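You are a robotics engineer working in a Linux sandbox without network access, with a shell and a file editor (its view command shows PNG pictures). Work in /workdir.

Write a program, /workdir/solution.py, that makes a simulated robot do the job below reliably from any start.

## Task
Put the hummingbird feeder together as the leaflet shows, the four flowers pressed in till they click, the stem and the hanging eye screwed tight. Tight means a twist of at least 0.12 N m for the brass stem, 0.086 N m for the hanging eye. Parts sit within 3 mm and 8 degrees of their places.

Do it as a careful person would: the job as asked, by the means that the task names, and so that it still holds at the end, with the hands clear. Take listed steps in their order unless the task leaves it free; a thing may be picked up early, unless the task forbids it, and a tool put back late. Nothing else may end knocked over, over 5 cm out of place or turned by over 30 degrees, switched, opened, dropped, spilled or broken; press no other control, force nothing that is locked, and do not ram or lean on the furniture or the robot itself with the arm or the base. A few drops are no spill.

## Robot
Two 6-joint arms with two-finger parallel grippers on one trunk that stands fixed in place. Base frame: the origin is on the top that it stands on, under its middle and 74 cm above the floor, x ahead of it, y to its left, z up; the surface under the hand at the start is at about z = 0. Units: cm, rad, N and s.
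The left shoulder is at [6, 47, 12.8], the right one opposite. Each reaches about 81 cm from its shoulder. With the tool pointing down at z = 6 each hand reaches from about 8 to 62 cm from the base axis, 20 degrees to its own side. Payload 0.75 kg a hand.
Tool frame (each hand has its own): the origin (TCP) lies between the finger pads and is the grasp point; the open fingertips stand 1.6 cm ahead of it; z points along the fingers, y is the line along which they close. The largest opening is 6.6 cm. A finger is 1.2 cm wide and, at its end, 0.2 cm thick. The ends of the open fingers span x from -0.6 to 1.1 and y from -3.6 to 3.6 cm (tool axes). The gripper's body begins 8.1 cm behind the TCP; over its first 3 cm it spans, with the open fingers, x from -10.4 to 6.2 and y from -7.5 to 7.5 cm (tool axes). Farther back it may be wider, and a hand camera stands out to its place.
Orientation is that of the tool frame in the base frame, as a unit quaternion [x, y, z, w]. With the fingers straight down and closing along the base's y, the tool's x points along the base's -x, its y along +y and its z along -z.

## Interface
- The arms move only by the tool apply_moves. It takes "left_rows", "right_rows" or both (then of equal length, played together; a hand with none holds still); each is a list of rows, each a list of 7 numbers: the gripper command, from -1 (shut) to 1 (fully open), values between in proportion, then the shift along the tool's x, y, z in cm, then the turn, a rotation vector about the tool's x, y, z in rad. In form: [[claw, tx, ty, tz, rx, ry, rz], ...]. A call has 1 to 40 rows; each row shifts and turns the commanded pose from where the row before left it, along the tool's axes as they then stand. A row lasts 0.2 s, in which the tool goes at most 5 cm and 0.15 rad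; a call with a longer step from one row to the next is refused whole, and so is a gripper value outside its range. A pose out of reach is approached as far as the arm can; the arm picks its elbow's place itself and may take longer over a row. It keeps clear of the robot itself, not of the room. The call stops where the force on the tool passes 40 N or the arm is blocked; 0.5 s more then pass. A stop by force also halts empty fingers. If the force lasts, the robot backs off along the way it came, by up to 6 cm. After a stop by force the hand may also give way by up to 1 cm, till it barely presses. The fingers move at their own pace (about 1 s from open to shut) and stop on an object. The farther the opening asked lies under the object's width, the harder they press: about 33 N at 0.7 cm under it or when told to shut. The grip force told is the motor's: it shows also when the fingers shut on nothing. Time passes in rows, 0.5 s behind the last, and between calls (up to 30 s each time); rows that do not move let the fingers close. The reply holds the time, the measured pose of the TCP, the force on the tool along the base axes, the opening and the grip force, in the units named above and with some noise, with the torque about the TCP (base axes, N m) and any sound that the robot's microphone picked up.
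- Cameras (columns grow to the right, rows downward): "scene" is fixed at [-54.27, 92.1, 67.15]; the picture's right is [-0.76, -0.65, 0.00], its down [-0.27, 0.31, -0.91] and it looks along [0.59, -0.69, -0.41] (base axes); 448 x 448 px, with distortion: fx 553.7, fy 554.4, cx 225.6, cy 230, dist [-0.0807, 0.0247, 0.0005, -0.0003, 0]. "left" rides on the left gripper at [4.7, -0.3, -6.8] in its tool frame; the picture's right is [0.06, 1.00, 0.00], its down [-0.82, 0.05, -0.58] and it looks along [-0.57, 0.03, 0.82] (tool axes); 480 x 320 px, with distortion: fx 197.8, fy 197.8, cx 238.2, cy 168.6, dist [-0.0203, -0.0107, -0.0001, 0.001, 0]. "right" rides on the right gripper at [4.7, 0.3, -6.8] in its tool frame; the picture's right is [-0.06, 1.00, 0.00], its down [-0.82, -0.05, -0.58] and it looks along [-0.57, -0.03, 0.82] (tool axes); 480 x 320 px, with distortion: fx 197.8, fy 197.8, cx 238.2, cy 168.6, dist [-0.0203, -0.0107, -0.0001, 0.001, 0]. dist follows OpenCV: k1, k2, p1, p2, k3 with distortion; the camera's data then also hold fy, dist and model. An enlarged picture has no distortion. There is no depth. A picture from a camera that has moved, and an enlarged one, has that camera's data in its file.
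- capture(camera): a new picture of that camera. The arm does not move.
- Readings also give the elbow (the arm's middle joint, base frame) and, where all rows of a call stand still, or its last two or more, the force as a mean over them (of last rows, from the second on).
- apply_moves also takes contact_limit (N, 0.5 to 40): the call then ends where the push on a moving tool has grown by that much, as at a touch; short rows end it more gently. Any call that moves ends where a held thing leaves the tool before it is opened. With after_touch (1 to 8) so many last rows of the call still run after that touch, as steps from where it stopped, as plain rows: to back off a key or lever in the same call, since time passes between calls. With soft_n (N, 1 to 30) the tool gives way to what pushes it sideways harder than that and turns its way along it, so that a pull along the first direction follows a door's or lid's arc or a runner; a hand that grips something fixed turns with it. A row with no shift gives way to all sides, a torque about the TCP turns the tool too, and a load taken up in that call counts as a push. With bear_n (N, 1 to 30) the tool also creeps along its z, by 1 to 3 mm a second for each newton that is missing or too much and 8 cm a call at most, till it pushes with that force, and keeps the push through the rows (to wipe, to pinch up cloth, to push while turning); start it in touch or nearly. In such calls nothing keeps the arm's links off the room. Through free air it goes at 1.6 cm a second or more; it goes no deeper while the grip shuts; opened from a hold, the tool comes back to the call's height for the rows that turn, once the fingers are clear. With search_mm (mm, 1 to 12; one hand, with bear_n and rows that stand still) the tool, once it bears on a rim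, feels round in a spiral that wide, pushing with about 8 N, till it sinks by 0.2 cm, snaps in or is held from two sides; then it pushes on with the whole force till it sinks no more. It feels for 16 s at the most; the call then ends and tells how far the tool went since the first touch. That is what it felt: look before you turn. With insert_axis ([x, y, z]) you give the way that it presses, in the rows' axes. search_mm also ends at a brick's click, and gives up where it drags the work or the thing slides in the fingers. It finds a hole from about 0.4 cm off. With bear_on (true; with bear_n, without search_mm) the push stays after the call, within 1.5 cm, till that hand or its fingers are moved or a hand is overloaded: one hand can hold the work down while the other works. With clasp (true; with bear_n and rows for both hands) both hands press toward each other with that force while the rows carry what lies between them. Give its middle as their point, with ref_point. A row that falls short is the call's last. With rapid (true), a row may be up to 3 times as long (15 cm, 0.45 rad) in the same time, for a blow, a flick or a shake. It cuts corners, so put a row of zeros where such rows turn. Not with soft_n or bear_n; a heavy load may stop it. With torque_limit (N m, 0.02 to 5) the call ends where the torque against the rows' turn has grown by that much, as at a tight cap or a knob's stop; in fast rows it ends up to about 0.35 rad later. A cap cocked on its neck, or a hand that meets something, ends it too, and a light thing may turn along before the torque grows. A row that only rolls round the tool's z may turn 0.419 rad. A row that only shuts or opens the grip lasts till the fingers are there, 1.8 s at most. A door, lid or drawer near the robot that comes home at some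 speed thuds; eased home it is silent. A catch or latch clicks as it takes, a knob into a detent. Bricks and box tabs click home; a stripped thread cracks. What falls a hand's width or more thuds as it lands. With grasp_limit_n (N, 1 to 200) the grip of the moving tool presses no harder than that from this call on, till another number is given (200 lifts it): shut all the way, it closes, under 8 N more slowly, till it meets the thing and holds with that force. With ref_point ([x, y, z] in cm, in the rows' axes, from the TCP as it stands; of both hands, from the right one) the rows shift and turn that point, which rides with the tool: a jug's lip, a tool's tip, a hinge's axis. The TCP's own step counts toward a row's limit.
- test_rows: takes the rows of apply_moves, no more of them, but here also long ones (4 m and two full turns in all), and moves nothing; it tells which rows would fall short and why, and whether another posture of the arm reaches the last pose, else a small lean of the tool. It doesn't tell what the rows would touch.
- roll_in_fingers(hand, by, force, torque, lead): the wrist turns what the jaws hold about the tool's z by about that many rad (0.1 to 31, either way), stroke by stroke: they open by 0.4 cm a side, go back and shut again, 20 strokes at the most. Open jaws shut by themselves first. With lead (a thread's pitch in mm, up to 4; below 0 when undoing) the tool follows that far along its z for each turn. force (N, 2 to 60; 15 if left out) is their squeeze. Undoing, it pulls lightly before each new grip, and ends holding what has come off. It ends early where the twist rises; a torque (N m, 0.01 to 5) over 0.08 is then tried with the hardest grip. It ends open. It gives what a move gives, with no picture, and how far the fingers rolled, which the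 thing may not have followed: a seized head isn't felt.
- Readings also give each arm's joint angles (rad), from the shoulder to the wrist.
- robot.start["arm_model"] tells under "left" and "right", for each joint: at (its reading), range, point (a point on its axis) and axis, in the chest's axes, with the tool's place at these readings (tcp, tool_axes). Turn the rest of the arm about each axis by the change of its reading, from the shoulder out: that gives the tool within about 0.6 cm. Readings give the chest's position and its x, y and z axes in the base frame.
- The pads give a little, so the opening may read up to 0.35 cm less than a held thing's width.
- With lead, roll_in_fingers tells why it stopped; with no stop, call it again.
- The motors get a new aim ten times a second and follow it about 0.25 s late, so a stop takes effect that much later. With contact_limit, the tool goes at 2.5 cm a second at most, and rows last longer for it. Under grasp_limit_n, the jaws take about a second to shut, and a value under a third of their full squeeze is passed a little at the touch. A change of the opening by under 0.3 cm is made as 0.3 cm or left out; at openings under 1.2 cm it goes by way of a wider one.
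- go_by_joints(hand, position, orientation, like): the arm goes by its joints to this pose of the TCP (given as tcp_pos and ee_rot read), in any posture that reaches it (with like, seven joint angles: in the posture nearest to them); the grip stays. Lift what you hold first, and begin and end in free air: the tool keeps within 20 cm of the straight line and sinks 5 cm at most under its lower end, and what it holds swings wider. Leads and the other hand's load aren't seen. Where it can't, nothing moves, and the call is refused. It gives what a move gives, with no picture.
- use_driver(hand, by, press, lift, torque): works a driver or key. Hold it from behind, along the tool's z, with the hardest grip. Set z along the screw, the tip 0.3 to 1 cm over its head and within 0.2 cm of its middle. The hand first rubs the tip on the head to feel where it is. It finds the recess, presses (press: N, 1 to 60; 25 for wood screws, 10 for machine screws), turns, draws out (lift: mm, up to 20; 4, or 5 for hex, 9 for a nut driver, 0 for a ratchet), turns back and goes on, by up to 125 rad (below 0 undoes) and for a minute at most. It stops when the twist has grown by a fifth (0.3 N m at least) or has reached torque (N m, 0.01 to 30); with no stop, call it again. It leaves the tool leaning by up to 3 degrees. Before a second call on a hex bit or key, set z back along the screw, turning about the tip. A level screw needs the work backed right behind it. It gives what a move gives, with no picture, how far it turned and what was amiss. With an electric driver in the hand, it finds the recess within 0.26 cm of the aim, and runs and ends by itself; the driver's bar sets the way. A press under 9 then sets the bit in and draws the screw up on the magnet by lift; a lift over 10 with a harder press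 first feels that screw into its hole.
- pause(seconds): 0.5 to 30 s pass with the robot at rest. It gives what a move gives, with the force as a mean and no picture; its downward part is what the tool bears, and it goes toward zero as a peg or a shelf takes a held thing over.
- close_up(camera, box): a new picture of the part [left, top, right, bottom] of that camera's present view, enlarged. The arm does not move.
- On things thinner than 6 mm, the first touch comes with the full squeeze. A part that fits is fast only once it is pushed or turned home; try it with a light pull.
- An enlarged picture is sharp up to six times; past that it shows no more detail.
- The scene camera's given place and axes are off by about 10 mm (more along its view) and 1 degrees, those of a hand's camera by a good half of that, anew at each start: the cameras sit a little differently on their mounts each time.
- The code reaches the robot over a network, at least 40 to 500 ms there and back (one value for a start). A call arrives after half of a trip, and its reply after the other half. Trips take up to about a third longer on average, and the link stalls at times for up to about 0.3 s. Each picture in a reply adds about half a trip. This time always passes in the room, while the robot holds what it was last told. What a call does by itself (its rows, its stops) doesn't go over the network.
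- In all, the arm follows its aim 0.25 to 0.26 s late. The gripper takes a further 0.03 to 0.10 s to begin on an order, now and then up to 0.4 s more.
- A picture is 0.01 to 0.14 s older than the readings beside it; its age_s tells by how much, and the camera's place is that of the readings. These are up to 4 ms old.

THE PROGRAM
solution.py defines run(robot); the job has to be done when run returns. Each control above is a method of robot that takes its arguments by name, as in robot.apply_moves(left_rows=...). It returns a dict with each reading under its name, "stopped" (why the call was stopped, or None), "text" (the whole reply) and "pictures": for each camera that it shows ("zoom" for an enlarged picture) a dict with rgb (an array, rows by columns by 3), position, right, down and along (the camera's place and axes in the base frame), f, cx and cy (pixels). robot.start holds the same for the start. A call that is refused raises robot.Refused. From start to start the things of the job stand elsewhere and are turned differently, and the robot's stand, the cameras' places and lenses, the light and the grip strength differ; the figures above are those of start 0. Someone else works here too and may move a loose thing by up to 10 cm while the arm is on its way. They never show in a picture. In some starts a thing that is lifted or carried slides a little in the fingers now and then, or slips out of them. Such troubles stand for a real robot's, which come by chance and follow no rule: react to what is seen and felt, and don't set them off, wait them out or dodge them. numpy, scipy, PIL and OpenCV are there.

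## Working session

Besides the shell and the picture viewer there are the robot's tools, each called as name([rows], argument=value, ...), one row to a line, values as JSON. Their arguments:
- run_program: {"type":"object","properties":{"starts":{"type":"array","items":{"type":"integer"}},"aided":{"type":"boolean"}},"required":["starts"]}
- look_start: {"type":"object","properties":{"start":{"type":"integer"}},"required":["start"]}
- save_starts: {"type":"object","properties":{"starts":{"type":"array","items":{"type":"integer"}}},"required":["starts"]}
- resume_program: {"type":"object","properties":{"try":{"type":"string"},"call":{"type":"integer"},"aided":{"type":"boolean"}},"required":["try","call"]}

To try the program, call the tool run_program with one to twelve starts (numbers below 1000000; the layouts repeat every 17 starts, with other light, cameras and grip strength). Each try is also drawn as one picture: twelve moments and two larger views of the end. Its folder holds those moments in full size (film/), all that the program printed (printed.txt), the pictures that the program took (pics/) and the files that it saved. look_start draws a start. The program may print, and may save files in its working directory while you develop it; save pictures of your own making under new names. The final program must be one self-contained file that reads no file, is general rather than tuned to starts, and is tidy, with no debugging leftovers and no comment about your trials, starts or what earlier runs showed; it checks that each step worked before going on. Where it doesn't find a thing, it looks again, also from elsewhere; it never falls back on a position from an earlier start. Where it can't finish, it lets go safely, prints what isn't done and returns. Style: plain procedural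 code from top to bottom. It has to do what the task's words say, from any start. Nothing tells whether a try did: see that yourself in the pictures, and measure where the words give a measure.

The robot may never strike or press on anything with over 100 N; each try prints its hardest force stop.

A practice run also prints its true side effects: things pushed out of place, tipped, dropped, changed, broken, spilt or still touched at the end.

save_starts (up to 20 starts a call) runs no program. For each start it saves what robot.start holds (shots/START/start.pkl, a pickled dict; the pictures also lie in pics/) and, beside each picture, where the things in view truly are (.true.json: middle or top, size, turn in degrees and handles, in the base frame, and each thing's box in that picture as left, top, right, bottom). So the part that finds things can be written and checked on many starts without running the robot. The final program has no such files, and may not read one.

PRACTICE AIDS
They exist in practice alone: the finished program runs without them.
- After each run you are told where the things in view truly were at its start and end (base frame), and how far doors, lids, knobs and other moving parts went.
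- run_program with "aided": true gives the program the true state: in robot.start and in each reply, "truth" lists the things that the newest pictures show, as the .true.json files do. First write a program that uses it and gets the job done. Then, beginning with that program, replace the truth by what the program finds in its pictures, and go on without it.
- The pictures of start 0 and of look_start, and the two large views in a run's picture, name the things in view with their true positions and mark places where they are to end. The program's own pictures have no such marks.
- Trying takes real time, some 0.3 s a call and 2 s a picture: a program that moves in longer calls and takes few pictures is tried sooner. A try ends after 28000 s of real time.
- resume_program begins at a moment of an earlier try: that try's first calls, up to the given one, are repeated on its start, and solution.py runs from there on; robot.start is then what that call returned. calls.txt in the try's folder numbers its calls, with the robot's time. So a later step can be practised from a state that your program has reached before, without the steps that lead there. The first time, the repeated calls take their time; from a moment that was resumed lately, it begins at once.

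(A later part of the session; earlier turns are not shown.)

View /workdir/m1.png

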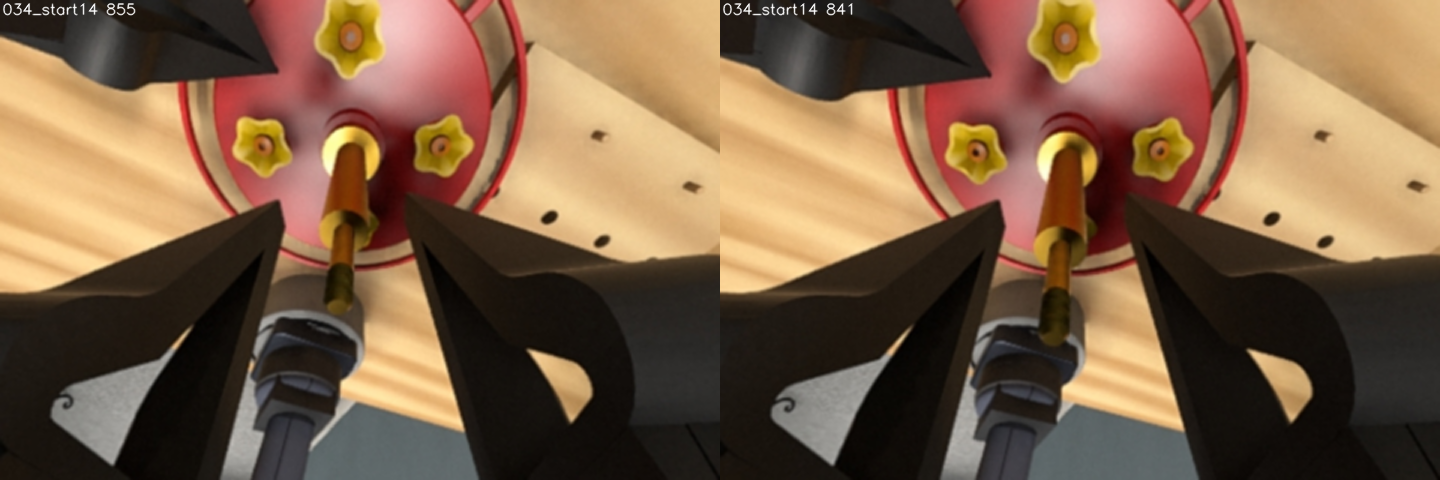

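```bash
cd /workdir; ls; wc -l src/*; cat build.sh; cat src/a_head.py src/b_arm.py
```

```text
__pycache__
build.sh
c1.py
c2.py
cal.pkl
cl.py
common.py
core.py
design.py
dry.py
ed.py
errs.py
fit1.pkl
fit1.py
geterr.py
ident.py
lag.py
lay.py
lib0.py
m1.png
m2.png
m2.py
meas.py
mont.py
o1.txt
o2.txt
off.py
p1.py
p2.py
pics
q1.py
q2.py
q3.py
q4.py
q5.py
q6.py
runs
rv.py
seg.sh
shots
solution.py
src
src_old_033
start0
stock.pkl
stock_old.pkl
t1.py
t2.py
t3.py
tab.py
tips.py
tr.py
v1.py
v2.py
v3.py
v4.py
v5.py
x1.py
x10.py
x11.py
x12.py
x13.py
x14.py
x15.py
x16.py
x17.py
x2.py
x3.py
x4.py
x5.py
x6.py
x7.py
x8.py
x9.py
xb.sh
xlib.py
   85 src/a_head.py
  227 src/b_arm.py
  169 src/c_pictures.py
  108 src/d_shapes.py
   82 src/dev.py
  129 src/e_fitting.py
  136 src/f_calibration.py
  194 src/g_finding.py
  146 src/h_room.py
  255 src/i_handling.py
  376 src/j_assembly.py
  107 src/z_run.py
 2014 total
#!/bin/bash
# ./build.sh [extra.py]  -> dev build; ./build.sh final -> final build
cd /workdir
if [ "$1" = final ]; then cat src/[a-z]_*.py > solution.py; else cat src/[a-z]_*.py $1 src/dev.py > solution.py; fi
cat src/[a-z]_*.py > core.py
python3 -m py_compile solution.py
"""Put the hummingbird feeder together: dish, cover, four flowers, stem, moat, eye.

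Lengths are in cm. A pose is a pair (position, rotation matrix) in the base frame; a part's
frame has its origin in the middle of its foot and z along its axis.
"""
from collections import namedtuple
from functools import cache, partial

import cv2
import numpy as np
from scipy.linalg import block_diag
from scipy.ndimage import distance_transform_edt, map_coordinates
from scipy.optimize import least_squares
from scipy.spatial import KDTree
from scipy.spatial.transform import Rotation

HANDS = ("left", "right")
OTHER = {"left": "right", "right": "left"}
SIDE = {"left": 1.0, "right": -1.0}
UP = np.array([0.0, 0.0, 1.0])
state = {}


class Trouble(Exception):
    """A step did not work."""


def unit(v):
    return v / np.linalg.norm(v, axis=-1, keepdims=True)


def turn(vector):
    """Rotation matrix (or matrices) of a rotation vector."""
    return Rotation.from_rotvec(vector).as_matrix()


def about(axis, angle):
    return turn(np.multiply.outer(angle, np.eye(3)[axis]))


def turn_between(rot_a, rot_b):
    """Rotation vector, in the base frame, that takes rot_a to rot_b."""
    return Rotation.from_matrix(rot_b @ rot_a.T).as_rotvec()


def compose(a, b):
    return a[0] + a[1] @ b[0], a[1] @ b[1]


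def inverse(a):
    return -a[1].T @ a[0], a[1].T


def placed(points, pose):
    return points @ pose[1].T + pose[0]


def heading(yaw):
    return about(2, yaw)[..., 0]


def bearing(way):
    return np.arctan2(way[..., 1], way[..., 0])


def wrapped(angle):
    return (angle + np.pi) % (2 * np.pi) - np.pi


def shifted(pose, by):
    return pose[0] + by, pose[1]


def tipped(pose):
    return np.arccos(np.clip(pose[1][2, 2], -1, 1))


def pointing_down(yaw, lean=(0.0, 0.0)):
    """Tool rotation with the camera facing `yaw` and the fingers leaning toward `lean` (rad)."""
    return turn([lean[1], -lean[0], 0.0]) @ tilted(yaw, 0.0)


def tilted(yaw, tilt):
    """Tool rotation (or many) with the camera facing `yaw` and the fingers leaning that way by `tilt`."""
    return about(2, yaw) @ about(1, np.pi - tilt)


# ---------------------------------------------------------------- arms

UPPER_ARM, UPPER_ARM_BEND, FOREARM, WRIST_TO_TCP = 30.594, 0.1974, 30.0, 19.97
JOINT_LOW = np.array([-3.0, -1.75, 0.15, -2.0, 0.3, -2.95])
JOINT_HIGH = np.array([3.0, 1.18, 3.0, 2.0, 2.16, 2.95])
FULL_OPENING = 6.6
SHOULDER_SAG = 0.0008  # rad for each cm of reach
SHOULDER_GIVE = 0.001  # rad for each N
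JOG = np.array([0.008, 0, -0.014, -0.02, 0.022, 0.02])  # frees the joints and hardly moves the TCP


def forward(hand, q):
    """TCP position, tool rotation and elbow position at joint angles q (one set or many)."""
    waist = about(2, q[..., 0])
    elbow = state["shoulder"][hand] + UPPER_ARM * (waist @ about(1, q[..., 1] + UPPER_ARM_BEND))[..., 2]
    forearm = waist @ about(1, q[..., 1] + q[..., 2])
    rot = forearm @ about(2, q[..., 3]) @ about(1, q[..., 4]) @ about(2, q[..., 5])
    return elbow + FOREARM * forearm[..., 2] + WRIST_TO_TCP * rot[..., 2], rot, elbow


def joints_for(hand, pos, rot):
    """Joint readings that truly put the tool at this pose (or these poses); nan if out of reach."""
    wrist = pos - WRIST_TO_TCP * rot[..., 2] - state["shoulder"][hand]
    span = np.linalg.norm(wrist, axis=-1)
    waist = np.arctan2(wrist[..., 1], wrist[..., 0])
    slope = np.arccos(wrist[..., 2] / span)
    reach = np.clip(span, 1.0, UPPER_ARM + FOREARM - 1e-6)
    upper = slope - np.arccos((reach ** 2 + UPPER_ARM ** 2 - FOREARM ** 2) / (2 * reach * UPPER_ARM))
    lower = slope + np.arccos((reach ** 2 + FOREARM ** 2 - UPPER_ARM ** 2) / (2 * reach * FOREARM))
    m = np.swapaxes(about(2, waist) @ about(1, lower), -1, -2) @ rot
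    q = np.stack([waist, upper - UPPER_ARM_BEND, lower - upper + UPPER_ARM_BEND,
                  np.arctan2(m[..., 1, 2], m[..., 0, 2]), np.arccos(np.clip(m[..., 2, 2], -1, 1)),
                  np.arctan2(m[..., 2, 1], -m[..., 2, 0])], axis=-1)
    return np.where((span > reach)[..., None], np.nan, q - state["errors"][hand][:6])


def reachable(hand, q):
    if np.isnan(q).any():
        raise Trouble("a pose is out of the %s arm's reach" % hand)
    return q


def joints(hand):
    """Joint readings, signed so that both arms count alike."""
    flip = -SIDE[hand]
    return np.delete(state["reading"][hand + "_joint angles"], 2) * [flip, 1, 1, flip, 1, flip]


def aimed_joints(hand):
    return joints_for(hand, *state["aim"][hand]) + state["errors"][hand][:6]


def read_pose(hand):
    return np.array(state["reading"][hand + "_tcp_pos"], float), forward(hand, joints(hand))[1]


def corrected(hand, q, tcp):
    """Where the tool truly is: the reading, corrected by the calibrated joint offsets."""
    pos, rot, _ = forward(hand, q + state["errors"][hand][:6])
    return pos + tcp - forward(hand, q)[0], rot


def tool_pose(hand):
    return corrected(hand, joints(hand), read_pose(hand)[0])


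def opening(hand):
    return state["reading"][hand + "_grip_width"]


def reach_of(hand, pos):
    return np.linalg.norm((pos - state["shoulder"][hand])[..., :2], axis=-1)


def push(hand):
    """Downward push in N as the shoulder feels it; the other joints' friction drops out."""
    reading, pos = state["reading"], read_pose(hand)[0]
    torque = np.cross(pos - state["shoulder"][hand], reading[hand + "_wrist_force"])
    torque += 100 * np.array(reading[hand + "_moment"])
    return -torque @ about(2, joints(hand)[0])[:, 1] / reach_of(hand, pos)


def listen(reply):
    state["heard"] += [line for line in reply["text"].splitlines() if line.startswith("heard")]
    return reply


def play(hand, aims, rest=1, **options):
    """Command the tool through a list of poses; returns why it was stopped, if it was."""
    poses, claw = [state["aim"][hand], *aims], 2 * state["claw"][hand] / FULL_OPENING - 1
    poses += poses[-1:] * rest
    rows = [[claw, *(a[1].T @ (b[0] - a[0])), *(a[1].T @ turn_between(a[1], b[1]))] for a, b in zip(poses, poses[1:])]
    for first in range(0, len(rows), 40):
        batch = np.array(rows[first:first + 40], float).tolist()
        state["reading"] = listen(state["robot"].apply_moves(**{hand + "_rows": batch}, **options))
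        state["aim"][hand] = poses[first + len(batch)]
        if state["reading"]["stopped"]:
            state["aim"] = {each: read_pose(each) for each in HANDS}
            return state["reading"]["stopped"]
    return None


def between(start, end, step, swing=0.12):
    """Evenly spaced poses on the straight way from one pose to another."""
    shift, spin = end[0] - start[0], turn_between(start[1], end[1])
    count = int(np.ceil(max(np.linalg.norm(shift) / step, np.linalg.norm(spin) / swing, 1e-6)))
    return [(start[0] + shift * i / count, turn(spin * i / count) @ start[1]) for i in range(1, count + 1)]


def drive(hand, route, rest=1, **options):
    """Command the arm through a list of joint angles."""
    aims = [state["aim"][hand]]
    for pose in zip(*forward(hand, reachable(hand, np.array(route)))[:2]):
        aims += between(aims[-1], pose, 4.0, 0.145)
    stopped = play(hand, aims[1:], rest, **options)
    if stopped:
        raise Trouble("the %s arm was stopped: %s" % (hand, stopped))


def with_lag(hand, route, lag):
    """Commands for a route: the joints trail them, and the shoulder much more so when it lifts."""
    lag = np.tile(lag, (len(route), 1))
    lifting = np.diff(route[:, 1], prepend=joints(hand)[1]) < 0
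    sag = -SHOULDER_SAG * reach_of(hand, forward(hand, route)[0])
    lag[:, 1] = np.where(lifting, np.minimum(lag[:, 1], sag), np.maximum(lag[:, 1], -0.006))
    return route + lag


def straight(hand, start, goal, step=1.5):
    """Joint angles along the straight way between two true poses."""
    return reachable(hand, joints_for(hand, *map(np.array, zip(*between(start, goal, step)))))


def go(hand, goal, step=1.5):
    drive(hand, with_lag(hand, straight(hand, tool_pose(hand), goal, step), aimed_joints(hand) - joints(hand)))


def raised(hand, pose, by):
    """The pose that the shoulder alone lifts this one to."""
    q = reachable(hand, joints_for(hand, *pose)) + state["errors"][hand][:6]
    q[1] -= by / reach_of(hand, pose[0])
    return forward(hand, q)[:2]


def landing(hand, point, height):
    """The pose that the shoulder alone takes the tool to, for a point of it to be at this height."""
    pos, rot = tool_pose(hand)
    shoulder, waist = state["shoulder"][hand], about(2, joints(hand)[0] + state["errors"][hand][0])
    outward, _, up = (pos + rot @ point - shoulder) @ waist
    swing = turn(waist[:, 1] * (np.arctan2(up, outward) - np.arcsin((height - shoulder[2]) / np.hypot(up, outward))))
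    return shoulder + swing @ (pos - shoulder), swing @ rot


def settle(hand, goal, point, within=0.07):
    """Set all joints but the shoulder so that a point of the tool will land on its goal. The joints stick,
    so each try jogs them loose and lets them arrive from the same side."""
    target = goal[0] + goal[1] @ point
    for attempt in range(14):
        pos, rot = landing(hand, point, target[2])
        off = joints_for(hand, *goal) - joints_for(hand, pos, rot)
        off[1] = 0
        if np.linalg.norm(pos + rot @ point - target) < within * (1 + attempt / 10) and abs(off).max() < 0.02:
            return
        if attempt:
            state["trail"][hand] += off / min(attempt, 2)
        aim = joints(hand) + off + state["trail"][hand]
        aim[1] = aimed_joints(hand)[1]
        drive(hand, [aim + JOG, aim + JOG, aim])


def sink(hand, point, height, limit, step=0.15):
    """Lower a point of the tool by the shoulder alone, which keeps it from straying.
    False if the hand bears with limit N before it is at that height."""
    for _ in range(50):
        pos, rot = tool_pose(hand)
        gap = (pos + rot @ point)[2] - height
        if gap < 0.07 or push(hand) >= limit:
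            break
        aim = aimed_joints(hand)
        aim[1] = max(aim[1], joints(hand)[1] - 0.008) + min(step, max(0.7 * gap, 0.1)) / reach_of(hand, pos)
        drive(hand, [aim])
    return gap < 0.07


def set_claw(hand, width, **options):
    state["claw"][hand] = float(np.clip(width, 0, FULL_OPENING))
    play(hand, [], **options)


def roll(hand, angle, point, step=0.4, **options):
    """Roll the wrist about a point of the tool; returns why it was stopped, if it was."""
    pos, rot = state["aim"][hand]
    rots = rot @ about(2, np.linspace(0, angle, int(abs(angle) / step) + 2)[1:])
    stopped = play(hand, [(pos, r) for r in rots], ref_point=list(map(float, point)), **options)
    if not stopped:
        state["aim"][hand] = pos + (rot - rots[-1]) @ point, rots[-1]
    return stopped


def bear(hand, force):
    """Set the shoulder to push down with about this many N; its friction holds it between -5 and 4."""
    aim = aimed_joints(hand)
    aim[1] += np.clip(force - push(hand), -25, 15) * SHOULDER_GIVE
    drive(hand, [aim], rest=0)


def sweep(hand, q_from, q_to):
    """Joint angles along an arc round the shoulder, with height and reach changing evenly."""
    ends = forward(hand, np.array([q_from, q_to]) + state["errors"][hand][:6])[0] - state["shoulder"][hand]
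    angle, reach = np.arctan2(ends[:, 1], ends[:, 0]), np.hypot(ends[:, 0], ends[:, 1])
    length = np.linalg.norm([np.ptp(angle) * reach.max(), np.ptp(reach), np.ptp(ends[:, 2])])
    change = q_to - q_from
    swing = abs(change[[0, 3, 5]]).sum() + abs(change[[1, 2, 4]].sum())
    count = int(max(length / 2.0, swing / 0.09)) + 2
    share = (1 - np.cos(np.linspace(0, np.pi, count + 1))) / 2
    plain = q_from + np.outer(share, change)
    rot = forward(hand, plain + state["errors"][hand][:6])[1]
    angle, reach, height = (np.interp(share, [0, 1], v) for v in (angle, reach, ends[:, 2]))
    pos = np.column_stack([reach * np.cos(angle), reach * np.sin(angle), height]) + state["shoulder"][hand]
    route = joints_for(hand, pos, rot)[1:]
    return route if ((route > JOINT_LOW - 0.05) & (route < JOINT_HIGH + 0.05)).all() else plain[1:]


def follow(hand, route):
    drive(hand, with_lag(hand, route, np.zeros(6)), rest=2)
```

```bash
cd /workdir; cat src/c_pictures.py src/d_shapes.py
```

```text
# ---------------------------------------------------------------- pictures

def make_view(hand, picture):
    """A picture without distortion, with its colour maps and the arm's posture."""
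    rgb = picture["rgb"]
    lens = np.array([[picture["f"], 0, picture["cx"]], [0, picture.get("fy", picture["f"]), picture["cy"]], [0, 0, 1]])
    if "dist" in picture:
        maps = cv2.initUndistortRectifyMap(lens, np.array(picture["dist"], float), None, lens, rgb.shape[1::-1], cv2.CV_32F)
        rgb = cv2.remap(rgb, *maps, cv2.INTER_CUBIC, borderMode=cv2.BORDER_REPLICATE)
    axes = np.column_stack([picture["right"], picture["down"], picture["along"]])
    return {"hand": hand, "q": joints(hand), "lens": lens, "opening": opening(hand), "zoom": max(1.0, lens[0, 0] / 210),
            "rgb": cv2.GaussianBlur(rgb.astype(np.float32), (0, 0), 0.6), "tcp": read_pose(hand)[0],
            "read": (np.array(picture["position"], float), Rotation.from_matrix(axes).as_matrix())}


def capture(hand):
    return make_view(hand, listen(state["robot"].capture(camera=hand))["pictures"][hand])


def look(hand, points):
    """An enlargement of where these points show, unless they fill the picture anyway, and the whole picture."""
    view = capture(hand)
    pixels, size = project(view, points), np.array(view["rgb"].shape[1::-1])
    half = size * max((np.ptp(pixels, axis=0) / size).max() * 0.6, 0.13)
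    if half[0] > 0.36 * size[0]:
        return [view]
    middle = np.clip((pixels.min(axis=0) + pixels.max(axis=0)) / 2, half, size - half)
    box = [int(edge) for edge in (*(middle - half), *(middle + half))]
    return [make_view(hand, state["robot"].close_up(camera=hand, box=box)["pictures"]["zoom"]), view]


def hiding(view, clouds):
    """The view with what lies behind these clouds of points left out."""
    mask = np.zeros(view["rgb"].shape[:2], np.uint8)
    for cloud in clouds:
        pixels = project(view, cloud)
        if (pixels > -999).all():
            cv2.fillConvexPoly(mask, cv2.convexHull(pixels.round().astype(np.int32)), 1)
    return dict(view, covered=cv2.dilate(mask, np.ones((7, 7))) > 0)


def true_cameras(hand, q, pos, rot, errors):
    """Camera poses as read (one or many), corrected by joint offsets and the mount's error."""
    read_pos, read_rot, _ = forward(hand, q)
    true_pos, true_rot, _ = forward(hand, q + errors[:6])
    back = np.swapaxes(read_rot, -1, -2)
    offset = back @ (pos - read_pos)[..., None] + errors[6:9, None]
    return true_pos + (true_rot @ offset)[..., 0], true_rot @ turn(errors[9:]) @ back @ rot


def camera(view):
    if "camera" not in view:
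        view["camera"] = true_cameras(view["hand"], view["q"], *view["read"], state["errors"][view["hand"]])
    return view["camera"]


def tool_at(view):
    return corrected(view["hand"], view["q"], view["tcp"])


def project(view, points, pose=None):
    """Pixels of base-frame points; far outside the picture for points behind the camera."""
    pos, rot = pose or camera(view)
    image = (points - pos) @ rot @ view["lens"].T
    return np.where(image[..., 2:] > 1, image[..., :2] / np.maximum(image[..., 2:], 1), -9999.0)


def at_height(view, pixels, z):
    """Where the rays through these pixels meet a level plane."""
    pos, rot = camera(view)
    rays = np.concatenate([pixels, np.ones_like(pixels[..., :1])], axis=-1) @ np.linalg.inv(view["lens"]).T @ rot.T
    return pos + rays * (z - pos[2]) / np.minimum(rays[..., 2:], -0.05)


def sample(image, pixels, outside=np.nan):
    return map_coordinates(image, np.moveaxis(pixels, -1, 0)[::-1], order=1, cval=outside, output=np.float32)


def tints(rgb):
    """Log ratios red/green and green/blue, and log brightness."""
    red, green, blue = np.moveaxis(np.log(rgb + 8), -1, 0)
    return red - green, green - blue, np.maximum(red, green)


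def learn_wood(hand, views):
    """Note how this camera renders the table top; all colours are judged against it."""
    warm, gold, light = np.concatenate([np.reshape(tints(v["rgb"]), (3, -1))[:, ::7] for v in views], axis=1)
    wood = (warm > 0.08) & (warm < 0.45) & (gold > 0.2) & (gold < 0.8) & (light > 4.4)
    state["wood"][hand] = np.median([warm[wood], gold[wood], light[wood]], axis=1)


def surfaces(warm, gold, light):
    """Maps that are above zero where tints, taken against the wood's, show each kind of surface."""
    return {"yellow": np.minimum(gold - 0.3, warm + 0.4),
            "brass": np.minimum(gold - 0.15, warm + 0.4),
            "green": np.minimum(-0.42 - warm, gold + 0.45),
            "red": np.minimum(warm - 0.7 * gold - 0.24, light + 1.5),
            "pale": np.min([-0.15 - gold, light + 0.9, 0.15 - warm], axis=0),
            "wood": np.min([0.25 - gold, gold + 0.15, 0.22 - warm, warm + 0.3, light + 1.0], axis=0)}


def against_wood(view):
    return np.array(tints(view["rgb"])) - state["wood"][view["hand"]][:, None, None]


def colours(view):
    if "colours" not in view:
        view["colours"] = surfaces(*against_wood(view))
    return view["colours"]


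def finger_mask(view):
    """True where the fingers, at their present opening, cover the picture."""
    if "fingers" not in view:
        pos, rot = tool_at(view)
        mask = np.zeros(view["rgb"].shape[:2], np.uint8)
        for finger in finger_points(view["opening"]):
            points = pos + finger[finger[:, 2] > -6.5] @ rot.T
            cam_pos, cam_rot = camera(view)
            pixels = project(view, points[(points - cam_pos) @ cam_rot[:, 2] > 1.2])
            cv2.fillConvexPoly(mask, cv2.convexHull(pixels.round().astype(np.int32)), 1)
        grow = 2 * int(view["lens"][0, 0] / 100) + 1
        view["fingers"] = cv2.dilate(mask, np.ones((grow, grow))) > 0
    return view["fingers"]


def in_sight(view, points, pixels):
    """Which points lie in the picture and are hidden neither by the fingers nor by what they hold."""
    pos, rot = tool_at(view)
    local = (points - pos) @ rot
    mask = finger_mask(view)
    inside = np.all((pixels > 3) & (pixels < np.subtract(mask.shape[::-1], 4)), axis=1)
    x, y = np.where(inside, pixels.T, 0).astype(int)
    between = (abs(local[:, 1]) < view["opening"] / 2 - 0.05) & (local[:, 2] < 1.5)
    return inside & (between | ~mask[y, x]) & ~view.get("covered", np.zeros_like(mask))[y, x]


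def finger_points(width):
    """Points on the outline of each finger, in the tool frame."""
    points = []
    for z in (1.55, 0.6, -0.5, -1.7, -3.0, -4.2, -6.0, -7.5):
        half, thick = min(0.5 + 0.42 * (1.55 - z), 2.85), min(0.22 + 0.38 * (1.55 - z), 2.3)
        points += [(0.3 + x, width / 2 + y, z) for x in (-half, 0, half) for y in (0, thick)]
    return np.array(points), np.array(points) * [1, -1, 1]


def blobs(view, score, z):
    """Whole patches where score is above zero: middle pixel, area at height z, fill, share of wood round them."""
    fine = cv2.resize(score, None, fx=3, fy=3, interpolation=cv2.INTER_LINEAR) > 0
    hidden, wood = finger_mask(view).astype(np.float32), colours(view)["wood"]
    pos, rot = camera(view)
    found = []
    for outline in cv2.findContours(fine.astype(np.uint8), cv2.RETR_EXTERNAL, cv2.CHAIN_APPROX_SIMPLE)[0]:
        hull = cv2.convexHull(outline)
        moments = cv2.moments(hull)
        if moments["m00"] < 90:
            continue
        middle = (np.array([moments["m10"], moments["m01"]]) / moments["m00"] + 0.5) / 3 - 0.5
        rim = (hull[:, 0] + 0.5) / 3 - 0.5
        ray = at_height(view, middle, z) - pos
        if sample(hidden, rim + 2 * unit(rim - middle), 1).max() > 0 or ray[2] > -0.45 * np.linalg.norm(ray):
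            continue
        depth = ray @ rot[:, 2]
        found.append({"pixel": middle, "fill": cv2.contourArea(outline) / moments["m00"],
                      "area": moments["m00"] / 9 * (depth / view["lens"][0, 0]) ** 2 * depth / np.linalg.norm(ray),
                      "on wood": np.mean(sample(wood, rim + 4 * unit(rim - middle), 0) > 0)})
    return found


# ---------------------------------------------------------------- shapes

# Cross sections (radius, height) of the parts, which are round but for the details in part_edges.
SECTIONS = {
    "dish": [[(0, 0.25), (0.9, 0.25), (0.9, 4.4), (0.7, 4.7), (0.3, 4.7), (0.3, 5.9), (0, 5.9)]],
    "cover": [[(0.98, 0.9), (2, 0.9), (2, 0), (7.6, 0), (7.6, 0.9), (7.4, 1.1), (1.72, 1.1), (1.72, 2.7), (0.98, 2.7)],
              [(9.15, 0), (9.55, 0), (9.55, 0.5), (9.15, 0.5)]],
    "flower": [[(0, 0), (0.32, 0), (0.45, 0.88), (0.83, 0.95), (1.17, 1.45), (1.27, 2.15), (1.15, 2.15),
                (0.6, 1.52), (0.5, 2.0), (0.19, 2.1), (0.19, 1.2), (0, 1.2)]],
    "stem": [[(0.3, 0), (1.35, 0), (1.35, 1.4), (0.7, 1.4), (0.7, 8.5), (0.3, 8.5), (0.3, 11.4), (0, 11.4), (0, 1), (0.3, 1)]],
    "moat": [[(0.35, 0), (2.5, 0), (2.7, 2), (2.4, 2), (2.3, 0.3), (0.8, 0.3), (0.8, 2), (0.35, 2)]],
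    "eye": [[(0.3, 0), (0.95, 0), (0.95, 1.6), (0, 1.6), (0, 0.9), (0.3, 0.9)]]}
DISH_WALL = [(6.4, 0.25), (6.7, 0), (7.0, 2.7), (6.8, 2.7)]  # clear, so it hides nothing
PETALS = (1.45, 0.174, 2.2)  # mean radius, its swing and the height of the flower's rim
RING = (1.17, 0.23, 2.9)  # the eye's ring: radius, the wire's radius and the height of its middle
PORT_RADIUS, PORTS = 0.5, 4.7 * about(2, np.arange(4) * np.pi / 2)[:, :, 0] + 1.1 * UP
LENGTH = {"dish": 5.9, "cover": 2.7, "flower": 2.2, "stem": 11.4, "moat": 2.0, "eye": 4.3}
RADIUS = {"dish": 7.0, "cover": 9.6, "flower": 1.5, "stem": 1.35, "moat": 2.7, "eye": 1.4}
COLOUR = {"dish": "pale", "cover": "red", "flower": "yellow", "stem": "brass", "moat": "green", "eye": "brass"}
SYMMETRY = {"cover": 4, "flower": 5, "eye": 2}
CELL = 0.05


def circle(radius, height, count=None):
    angle = np.linspace(0, 2 * np.pi, count or int(14 + 22 * np.sqrt(radius)), endpoint=False)
    return np.column_stack([radius * np.cos(angle), radius * np.sin(angle), np.full_like(angle, height)])


def crease(points):
    """Edge rows (point, direction, radius, slope, side) of a sharp closed edge."""
    along = unit(np.roll(points, -1, axis=0) - np.roll(points, 1, axis=0))
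    return np.column_stack([points, along, np.tile([0, 0, 1], (len(points), 1))])


def flanks(points, along, radius, slope):
    """Edge rows of both outlines of a round surface whose axis runs through these points."""
    rows = np.column_stack([points, np.broadcast_to(along, points.shape), radius + 0 * points[:, 0], slope + 0 * points[:, 0]])
    return np.vstack([np.column_stack([rows, np.full(len(rows), side)]) for side in (-1, 1)])


def petals():
    points = circle(1, 0, 60)
    return points * (PETALS[0] + PETALS[1] * np.cos(5 * np.arctan2(points[:, 1:2], points[:, :1]))) + PETALS[2] * UP


def ring():
    return circle(RING[0], 0, 40)[:, [0, 2, 1]] + RING[2] * UP


def cover_marks():
    """Edge rows of what shows how the cover is turned: its spokes and its ports."""
    ways = heading(np.pi / 4 + np.arange(4) * np.pi / 2)
    spokes = [flanks(np.outer(np.arange(7.8, 9, 0.1), way) + 0.25 * UP, way, 0.27, 0) for way in ways]
    return np.vstack(spokes + [crease(circle(PORT_RADIUS, 0) + port) for port in PORTS])


def part_edges(kind):
    rows = []
    for section in map(np.array, SECTIONS[kind] + [DISH_WALL] * (kind == "dish")):
        sides = np.roll(section, -1, axis=0) - section
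        bends = np.sum(unit(sides) * unit(np.roll(sides, 1, axis=0)), axis=1)
        for (radius, z), (out, up), bend in zip(section, sides, bends):
            if radius > 0 and bend < 0.75 and not (kind == "flower" and z > 2.1):
                rows.append(crease(circle(radius, z)))
            if radius > 0 and up > 0.25:
                share = np.linspace(0, 1, int(3 + 5 * up ** 0.7))[1:-1]
                rows.append(flanks(np.outer(z + up * share, UP), UP, radius + out * share, -out / up))
    if kind == "cover":
        rows.append(cover_marks())
    if kind == "flower":
        rows.append(crease(petals()))
    if kind == "eye":
        rows.append(flanks(ring(), crease(ring())[:, 3:6], RING[1], 0))
    return np.vstack(rows)


@cache
def skin(kind):
    """Points all over a part's surface."""
    step, points = max(LENGTH[kind], 2 * RADIUS[kind]) / 40, []
    for section in map(np.array, SECTIONS[kind] + [DISH_WALL + [(0, 0)]] * (kind == "dish")):
        for start, end in zip(section, np.roll(section, -1, axis=0)):
            for radius, z in np.linspace(start, end, int(np.linalg.norm(end - start) / step) + 1, endpoint=False):
                points.append(circle(radius, z, int(6.3 * radius / step) + 1))
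    if kind == "flower":
        points += [petals() * [share, share, 1] for share in (0.9, 0.95, 1)]
    if kind == "eye":
        points += [ring() + RING[1] * way for way in np.vstack([np.eye(3), -np.eye(3)])]
    return np.vstack(points)


@cache
def shape(*stack):
    """Edges and cross-section map of parts (kind, height) that share an axis."""
    edges, solid = [], np.zeros((int(20 / CELL), int(10 / CELL)), np.uint8)
    for kind, z in stack:
        rows = part_edges(kind) + z * np.eye(9)[2]
        edges.append(rows[rows[:, 2] > 3] if kind == "dish" and len(stack) > 1 else rows)
        for section in SECTIONS[kind]:
            cv2.fillPoly(solid, [np.round(np.add(section, [0, z + 0.5]) / CELL).astype(np.int32)], 1)
    return {"stack": stack, "edges": np.vstack(edges), "solid": cv2.erode(solid, np.ones((3, 3))) > 0,
            "middle": UP * (stack[0][1] + LENGTH[stack[0][0]] / 2)}


def single(kind):
    return shape((kind, 0))
```

```bash
cd /workdir; cat src/e_fitting.py src/f_calibration.py
```

```text
# ---------------------------------------------------------------- fitting shapes to pictures

def outline(model, pose, view, anywhere=False):
    """The edge points of a shape that the camera sees: points, normals of their sight planes, pixels,
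    normals in the picture, pixels per cm along these, and which rows of the shape they are."""
    cam_pos, cam_rot = camera(view)
    lens = (cam_pos - pose[0]) @ pose[1]
    points, axis, (radius, slope, side) = model["edges"][:, :3], model["edges"][:, 3:6], model["edges"].T[6:, :, None]
    along = np.sum((points - lens) * axis, axis=1, keepdims=True)
    across = points - lens - along * axis
    cos = -(slope * along + radius) / np.linalg.norm(across, axis=1, keepdims=True)
    out = cos * unit(across) + side * np.sqrt(np.maximum(1 - cos ** 2, 1e-6)) * np.cross(axis, unit(across))
    points, normals = points + radius * out, unit(out + slope * axis) @ pose[1].T
    sight = points + np.geomspace(0.1, 14, 26)[:, None, None] * unit(lens - points)
    cells = np.stack([np.hypot(sight[..., 0], sight[..., 1]), sight[..., 2] + 0.5], axis=-1) / CELL
    cells = np.clip(cells + 0.5, 0, np.subtract(model["solid"].shape[::-1], 1)).astype(int)
    points = points @ pose[1].T + pose[0]
    pixels = project(view, points)
    rows = np.flatnonzero(~model["solid"][cells[..., 1], cells[..., 0]].any(axis=0) & (abs(cos[:, 0]) < 0.97)
                          & (pixels[:, 0] > -999 if anywhere else in_sight(view, points, pixels)))
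    flat = normals[rows] @ cam_rot[:, :2]
    scale = view["lens"][0, 0] / np.linalg.norm(flat, axis=1) / ((points[rows] - cam_pos) @ cam_rot[:, 2])
    return points[rows], normals[rows], pixels[rows], unit(flat), scale, rows


def middle_of(model, pose):
    return pose[0] + pose[1] @ model["middle"]


def nearest_edges(view, pixels, normals, reach):
    """Offsets along the normals to the best edge within about reach pixels, and how clear each is (0 to 1)."""
    step = max(0.5, reach / 10, 0.3 * view["zoom"])
    offsets = step * np.arange(-int(2 * reach / step) - 3, int(2 * reach / step) + 4)
    strips = (pixels[:, None] + offsets[:, None] * normals[:, None])
    beside = 0.7 * view["zoom"] * normals[:, None, ::-1] * [1, -1]
    colour = sum(cv2.remap(view["rgb"], np.float32(strips + k * beside), None, cv2.INTER_LINEAR,
                           borderMode=cv2.BORDER_REPLICATE) for k in (-1, 0, 1)) / 3
    change = np.linalg.norm(colour[:, 2:] - colour[:, :-2], axis=2) * view["zoom"] / step
    change /= np.sqrt(np.linalg.norm(colour[:, 1:-1], axis=2) + 40)
    before, here, after = change[:, :-2], change[:, 1:-1], change[:, 2:]
    peaks = offsets[2:-2] + step * (after - before) / np.maximum(4 * here - 2 * before - 2 * after, 1e-6)
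    clear = np.where((here > before) & (here >= after), here ** 2 / (here ** 2 + 1), 0)
    best = np.arange(len(pixels)), np.argmax(clear * np.exp(-0.5 * (peaks / reach) ** 2), axis=1)
    return np.where(clear[best] > 0, peaks[best], 0), clear[best]


def fit(model, pose, views, shift, twist, axes=np.eye(3)):
    """The pose that lays a shape's edges on those of the pictures, and the share of its edges that are found.
    shift and twist say how far off the given pose may be, along and about the axes."""
    expected, middle = pose, middle_of(model, pose)
    stiffness = block_diag(*(axes / np.square(give) @ axes.T for give in (shift, twist)))
    for reach in np.geomspace(3.0, 0.7, 9):
        centre = middle_of(model, pose)
        matrix = stiffness.copy()
        pull = -stiffness @ np.concatenate([centre - middle, turn_between(expected[1], pose[1])])
        found = []
        for view in views:
            points, normals, pixels, flat, scale, _ = outline(model, pose, view)
            if len(points) > 5:
                noise = view["zoom"] ** 0.7
                off, clear = nearest_edges(view, pixels, flat, reach * noise)
                weight = clear / (1 + (off / (0.7 * reach * noise)) ** 2) ** 2
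                slopes = np.column_stack([normals, np.cross(points - centre, normals)]) * scale[:, None]
                matrix += slopes.T * weight @ slopes / (1.5 * noise) ** 2
                pull += slopes.T * weight @ off / (1.5 * noise) ** 2
                found += list(clear * np.exp(-0.5 * (off / noise) ** 2))
        change = np.linalg.solve(matrix, pull)
        rot = turn(change[3:]) @ pose[1]
        pose = centre + change[:3] - rot @ model["middle"], rot
    return pose, sum(found) / (len(found) + 10)


def clues(view, colour, step):
    """A coarse map, in cells of step pixels, of the edges' direction (doubled), the colour's match and what is in sight."""
    small = [cv2.resize(np.float32(image), None, fx=1 / step, fy=1 / step, interpolation=cv2.INTER_AREA)
             for image in (view["rgb"], colours(view)[colour], finger_mask(view) | view.get("covered", False))]
    level = np.sqrt(np.linalg.norm(small[0], axis=2, keepdims=True) + 40)
    slope = (cv2.Sobel(small[0], -1, 1, 0) + 1j * cv2.Sobel(small[0], -1, 0, 1)) / level / 4
    doubled = (slope ** 2).sum(axis=2) / ((abs(slope) ** 2).sum(axis=2) + 2)
    field = np.dstack([doubled.real, doubled.imag, np.tanh(small[1] / 0.1), np.ones_like(small[1])]) * (small[2] < 0.3)[..., None]
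    return np.pad(cv2.GaussianBlur(np.float32(field), (0, 0), 0.6), ((1, 1), (1, 1), (0, 0)))


def search(model, poses, view, within, level=UP):
    """Slide each pose, by up to within cm across the level, to where it suits the picture best.
    Returns (score, pose), the best first."""
    kind, height = model["stack"][0]
    cam_pos, cam_rot = camera(view)
    per_cm = view["lens"][0, 0] / max((middle_of(model, poses[0]) - cam_pos) @ cam_rot[:, 2], 3)
    step = max(1.0, per_cm * max(0.07 * np.sqrt(RADIUS[kind]), within / 20))
    field = clues(view, COLOUR[kind], step)
    span = int(within * per_cm / step)
    offsets = np.argwhere(np.hypot(*np.ogrid[-span:span + 1, -span:span + 1]) <= span) - span

    def under(cells):
        x, y = np.moveaxis(np.clip(cells + offsets[:, None] + 1, 0, np.subtract(field.shape[1::-1], 1)), -1, 0)
        return field[y, x]

    found = []
    for pose in poses:
        pixels, flat = outline(model, pose, view, anywhere=True)[2:4]
        some = slice(None, None, len(pixels) // 200 + 1)
        doubled, edges = (flat[some] @ [1, 1j]) ** 2, under(((pixels[some] + 0.5) // step).astype(int))
        score = (edges[..., 0] @ doubled.real + edges[..., 1] @ doubled.imag) / (edges[..., 3].sum(axis=1) + 0.15 * len(doubled) + 1)
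        cells = (project(view, (skin(kind) + height * UP) @ pose[1].T + pose[0]) + 0.5) // step
        cells = np.unique(cells @ [1, 1j])
        area = under(np.column_stack([cells.real, cells.imag]).astype(int)[::len(cells) // 150 + 1])
        score += 0.4 * area[..., 2].sum(axis=1) / (area[..., 3].sum(axis=1) + 0.15 * area.shape[1])
        middle = middle_of(model, pose)
        ray = cam_rot @ np.linalg.solve(view["lens"], np.append(project(view, middle) + step * offsets[score.argmax()], 1))
        found.append((score.max(), shifted(pose, cam_pos + ray * ((middle - cam_pos) @ level) / (ray @ level) - middle)))
    return sorted(found, key=lambda each: -each[0])


def locate(model, poses, views, within, shift, twist, axes=np.eye(3)):
    """The best fit near any of these poses, and the share of its edges that are found."""
    found = search(model, poses, views[0], within, axes[:, 2])
    if within > 1:
        found = search(model, [pose for _, pose in found[:6]], views[0], within / 3, axes[:, 2])
    fits = [fit(model, pose, views, shift, twist, axes) for _, pose in found[:3]]
    return max(fits, key=lambda each: each[1])


def spun(pose, kind, step):
    """A pose with all the turns about the part's axis that look different."""
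    span = 2 * np.pi / SYMMETRY[kind] if kind in SYMMETRY else step
    return [(pose[0], pose[1] @ about(2, angle)) for angle in np.arange(0, span - 1e-6, step)]


# ---------------------------------------------------------------- calibration

# Spread of the six joint offsets, the camera's shift and the camera's turn on its mount.
ERROR_SPREAD = np.array([0.03, 0.012, 0.012, 0.06, 0.025, 0.06] + [0.7] * 3 + [0.011] * 3)
FINGERTIP = np.array([0.79, 3.3, 1.5])
# Landmark kinds: height, how well it is known, and the pixel noise of a sighting.
LANDMARKS = {"cover": (1.35, 0.03, 0.3), "dish": (2.95, 0.1, 0.5), "moat": (1.0, 0.05, 0.4),
             "flower": (1.6, 0.7, 0.6), "socket": (1.6, 0.03, 0.4)}
# Survey poses of the left hand: x, y, z, yaw, lean toward x, lean toward y; mirrored for the right.
SURVEY = [(32, 7, 29, -0.2, -0.3, -0.3), (32, 4, 28, 2.6, 0.3, -0.3), (35, 21, 28, 2.7, 0.3, 0.0),
          (18, 16, 29, 2.5, 0.3, -0.2), (17, 11, 29, 3.0, 0.3, 0.3), (25, 7, 28, 3.0, 0.3, 0.2),
          (27, 7, 27, 0.5, 0.3, 0.1), (11, 7, 26, 0.6, -0.3, -0.3), (15, 16, 30, 0.8, -0.2, -0.3),
          (25, 27, 28, 1.0, -0.3, -0.2), (32, 31, 24, 0.3, -0.2, -0.2)]


def find_fingertips(views):
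    """Pixels of the open fingers' outer corners: the fingers are what stays dark in every picture."""
    light = np.sort([v["rgb"][..., 0] for v in views], axis=0)[-2]
    finger, table = np.percentile(light[110:220], [10, 75])
    dark = cv2.resize(light, None, fx=4, fy=4, interpolation=cv2.INTER_LINEAR) < (finger + table) / 2
    pixels = (np.argwhere(dark)[:, ::-1] + 0.5) / 4 - 0.5
    pixels = pixels[(pixels[:, 1] > 90) & (pixels[:, 1] < 210)]
    tips = []
    for side in (-1, 1):
        own = pixels[side * (pixels[:, 0] - light.shape[1] / 2) > 0]
        ahead = own @ [-0.7 * side, -1]
        tips.append(own[ahead > ahead.max() - 0.3].mean(axis=0))
    return np.array(tips)


def on_wood(view, spot, radius):
    """The share of bare wood on a ring round a spot of the table, as far as it is in sight."""
    points = circle(radius, 0, 40) + spot * [1, 1, 0]
    pixels = project(view, points)
    pixels = pixels[in_sight(view, points, pixels)]
    return np.sum(sample(colours(view)["wood"], pixels) > 0) / (len(pixels) + 4)


def find_big_part(view, kind):
    """Pixel of the middle of the cover, the dish or the moat, if this picture shows it well."""
    model, mask = single(kind), (colours(view)[COLOUR[kind]] > 0) & ~finger_mask(view)
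    _, _, stats, middles = cv2.connectedComponentsWithStats(cv2.morphologyEx(np.uint8(mask), cv2.MORPH_OPEN, np.ones((3, 3))))
    fits = []
    for area, middle in zip(stats[1:, 4], middles[1:]):
        spot = at_height(view, middle, 1.0) - UP
        size = area * (np.linalg.norm(spot - camera(view)[0]) / view["lens"][0, 0]) ** 2 / (np.pi * RADIUS[kind] ** 2)
        if 0.15 < size < 1.6 and on_wood(view, spot, RADIUS[kind] + 2) > 0.5:
            pose, found = locate(model, spun((spot, np.eye(3)), kind, 0.15), [view], 0.5 * RADIUS[kind], 1.5, [0.05, 0.05, 0.1])
            fits.append((found * len(outline(model, pose, view)[0]) / len(outline(model, pose, view, True)[0]), pose))
    found, pose = max(fits, key=lambda each: each[0], default=(0, None))
    return [(kind, project(view, middle_of(model, pose)))] if found > 0.35 else []


def find_landmarks(view):
    """(kind, pixel) of the things in a picture that mark fixed points."""
    light = np.log(view["rgb"][..., 0] + 8)
    shade = cv2.medianBlur((light * 40).astype(np.uint8), 21) / np.float32(40) - light
    found = [("flower", b["pixel"]) for b in blobs(view, colours(view)["yellow"] - 0.08, 1.6)
             if 4.0 < b["area"] < 9.0 and b["fill"] > 0.85 and b["on wood"] > 0.6]
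    found += [("socket", b["pixel"]) for b in blobs(view, shade - 0.3, 1.6)
              if 0.4 < b["area"] < 1.6 and b["fill"] > 0.92 and b["on wood"] > 0.8]
    return found + [each for kind in ("cover", "dish", "moat") for each in find_big_part(view, kind)]


def group_sightings(views, gates):
    """Group the landmarks of all pictures by where they fall on the table."""
    groups = []
    for kind, gate in gates.items():
        seen = [(i, pixel) for i, view in enumerate(views) for k, pixel in view["landmarks"] if k == kind]
        spots = np.reshape([at_height(views[i], pixel, LANDMARKS[kind][0]) for i, pixel in seen], (-1, 3))
        left = np.ones(len(seen), bool)
        while left.any():
            near = (np.linalg.norm(spots[:, None] - spots, axis=2) < gate) & left & left[:, None]
            members = np.flatnonzero(near[near.sum(axis=1).argmax()])
            left[members] = False
            if len({seen[m][0] for m in members}) > 2:
                groups.append({"kind": kind, "point": np.median(spots[members], axis=0),
                               "seen": [seen[m] for m in members]})
    return groups


def adjust(views, groups):
    """Fit both arms' errors and the landmarks' places to the sightings and the fingertips."""
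    q, lens = (np.array([v[key] for v in views]) for key in ("q", "lens"))
    pos, rot = (np.array([v["read"][k] for v in views]) for k in (0, 1))
    own = {hand: np.array([v["hand"] == hand for v in views]) for hand in HANDS}
    which = np.array([i for g in groups for i, _ in g["seen"]], int)
    what = np.array([n for n, g in enumerate(groups) for _ in g["seen"]], int)
    pixels = np.reshape([pixel for g in groups for _, pixel in g["seen"]], (-1, 2))
    height, slack, noise = np.reshape([LANDMARKS[g["kind"]] for g in groups], (-1, 3)).T

    def misfit(x):
        cam_pos, cam_rot, points, parts = pos.copy(), rot.copy(), x[24:].reshape(-1, 3), []
        for hand, errors in zip(HANDS, x[:24].reshape(2, 12) * ERROR_SPREAD):
            mine = own[hand]
            cam_pos[mine], cam_rot[mine] = true_cameras(hand, q[mine], pos[mine], rot[mine], errors)
            tcp, tool, _ = forward(hand, q[mine] + errors[:6])
            tips = tcp[:, None] + FINGERTIP * [[1, -1, 1], [1, 1, 1]] @ np.swapaxes(tool, 1, 2)
            image = (tips - cam_pos[mine, None]) @ cam_rot[mine] @ np.swapaxes(lens[mine], 1, 2)
            parts.append((np.mean(image[..., :2] / image[..., 2:], axis=0) - state["tips"][hand]).ravel() / 0.4)
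        image = ((points[what] - cam_pos[which])[:, None] @ cam_rot[which] @ np.swapaxes(lens[which], 1, 2))[:, 0]
        off = (image[:, :2] / image[:, 2:] - pixels) / noise[what, None]
        off /= (1 + (off ** 2).sum(axis=1, keepdims=True) / 4) ** 0.3
        return np.concatenate([off.ravel(), *parts, x[:24], (points[:, 2] - height) / slack])

    start = np.concatenate([state["errors"][hand] / ERROR_SPREAD for hand in HANDS] + [g["point"] for g in groups])
    x = least_squares(misfit, start, method="lm", max_nfev=40 * len(start)).x
    state["errors"] = dict(zip(HANDS, x[:24].reshape(2, 12) * ERROR_SPREAD))
    for group, point in zip(groups, x[24:].reshape(-1, 3)):
        group["point"] = point
    for view in views:
        view.pop("fingers", None)
        view.pop("camera", None)


def survey_pose(hand, x, y, z, yaw, lean_x, lean_y):
    side = SIDE[hand]
    return np.array([x, side * y, z], float), pointing_down(side * yaw, (lean_x, side * lean_y))


def calibrate(views):
    """Find both arms' joint offsets and camera mounts from the survey's pictures."""
    for hand in HANDS:
        own = [v for v in views if v["hand"] == hand]
        learn_wood(hand, own)
        state["tips"][hand] = find_fingertips(own)
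    adjust(views, [])
    for view in views:
        view["landmarks"] = find_landmarks(view)
    single_parts = dict.fromkeys(("cover", "dish", "moat"), 8.0)
    for gates in (single_parts, single_parts | {"flower": 2.2}, dict.fromkeys(LANDMARKS, 1.6), dict.fromkeys(LANDMARKS, 1.2)):
        groups = group_sightings(views, gates)
        adjust(views, groups)
    return groups
```

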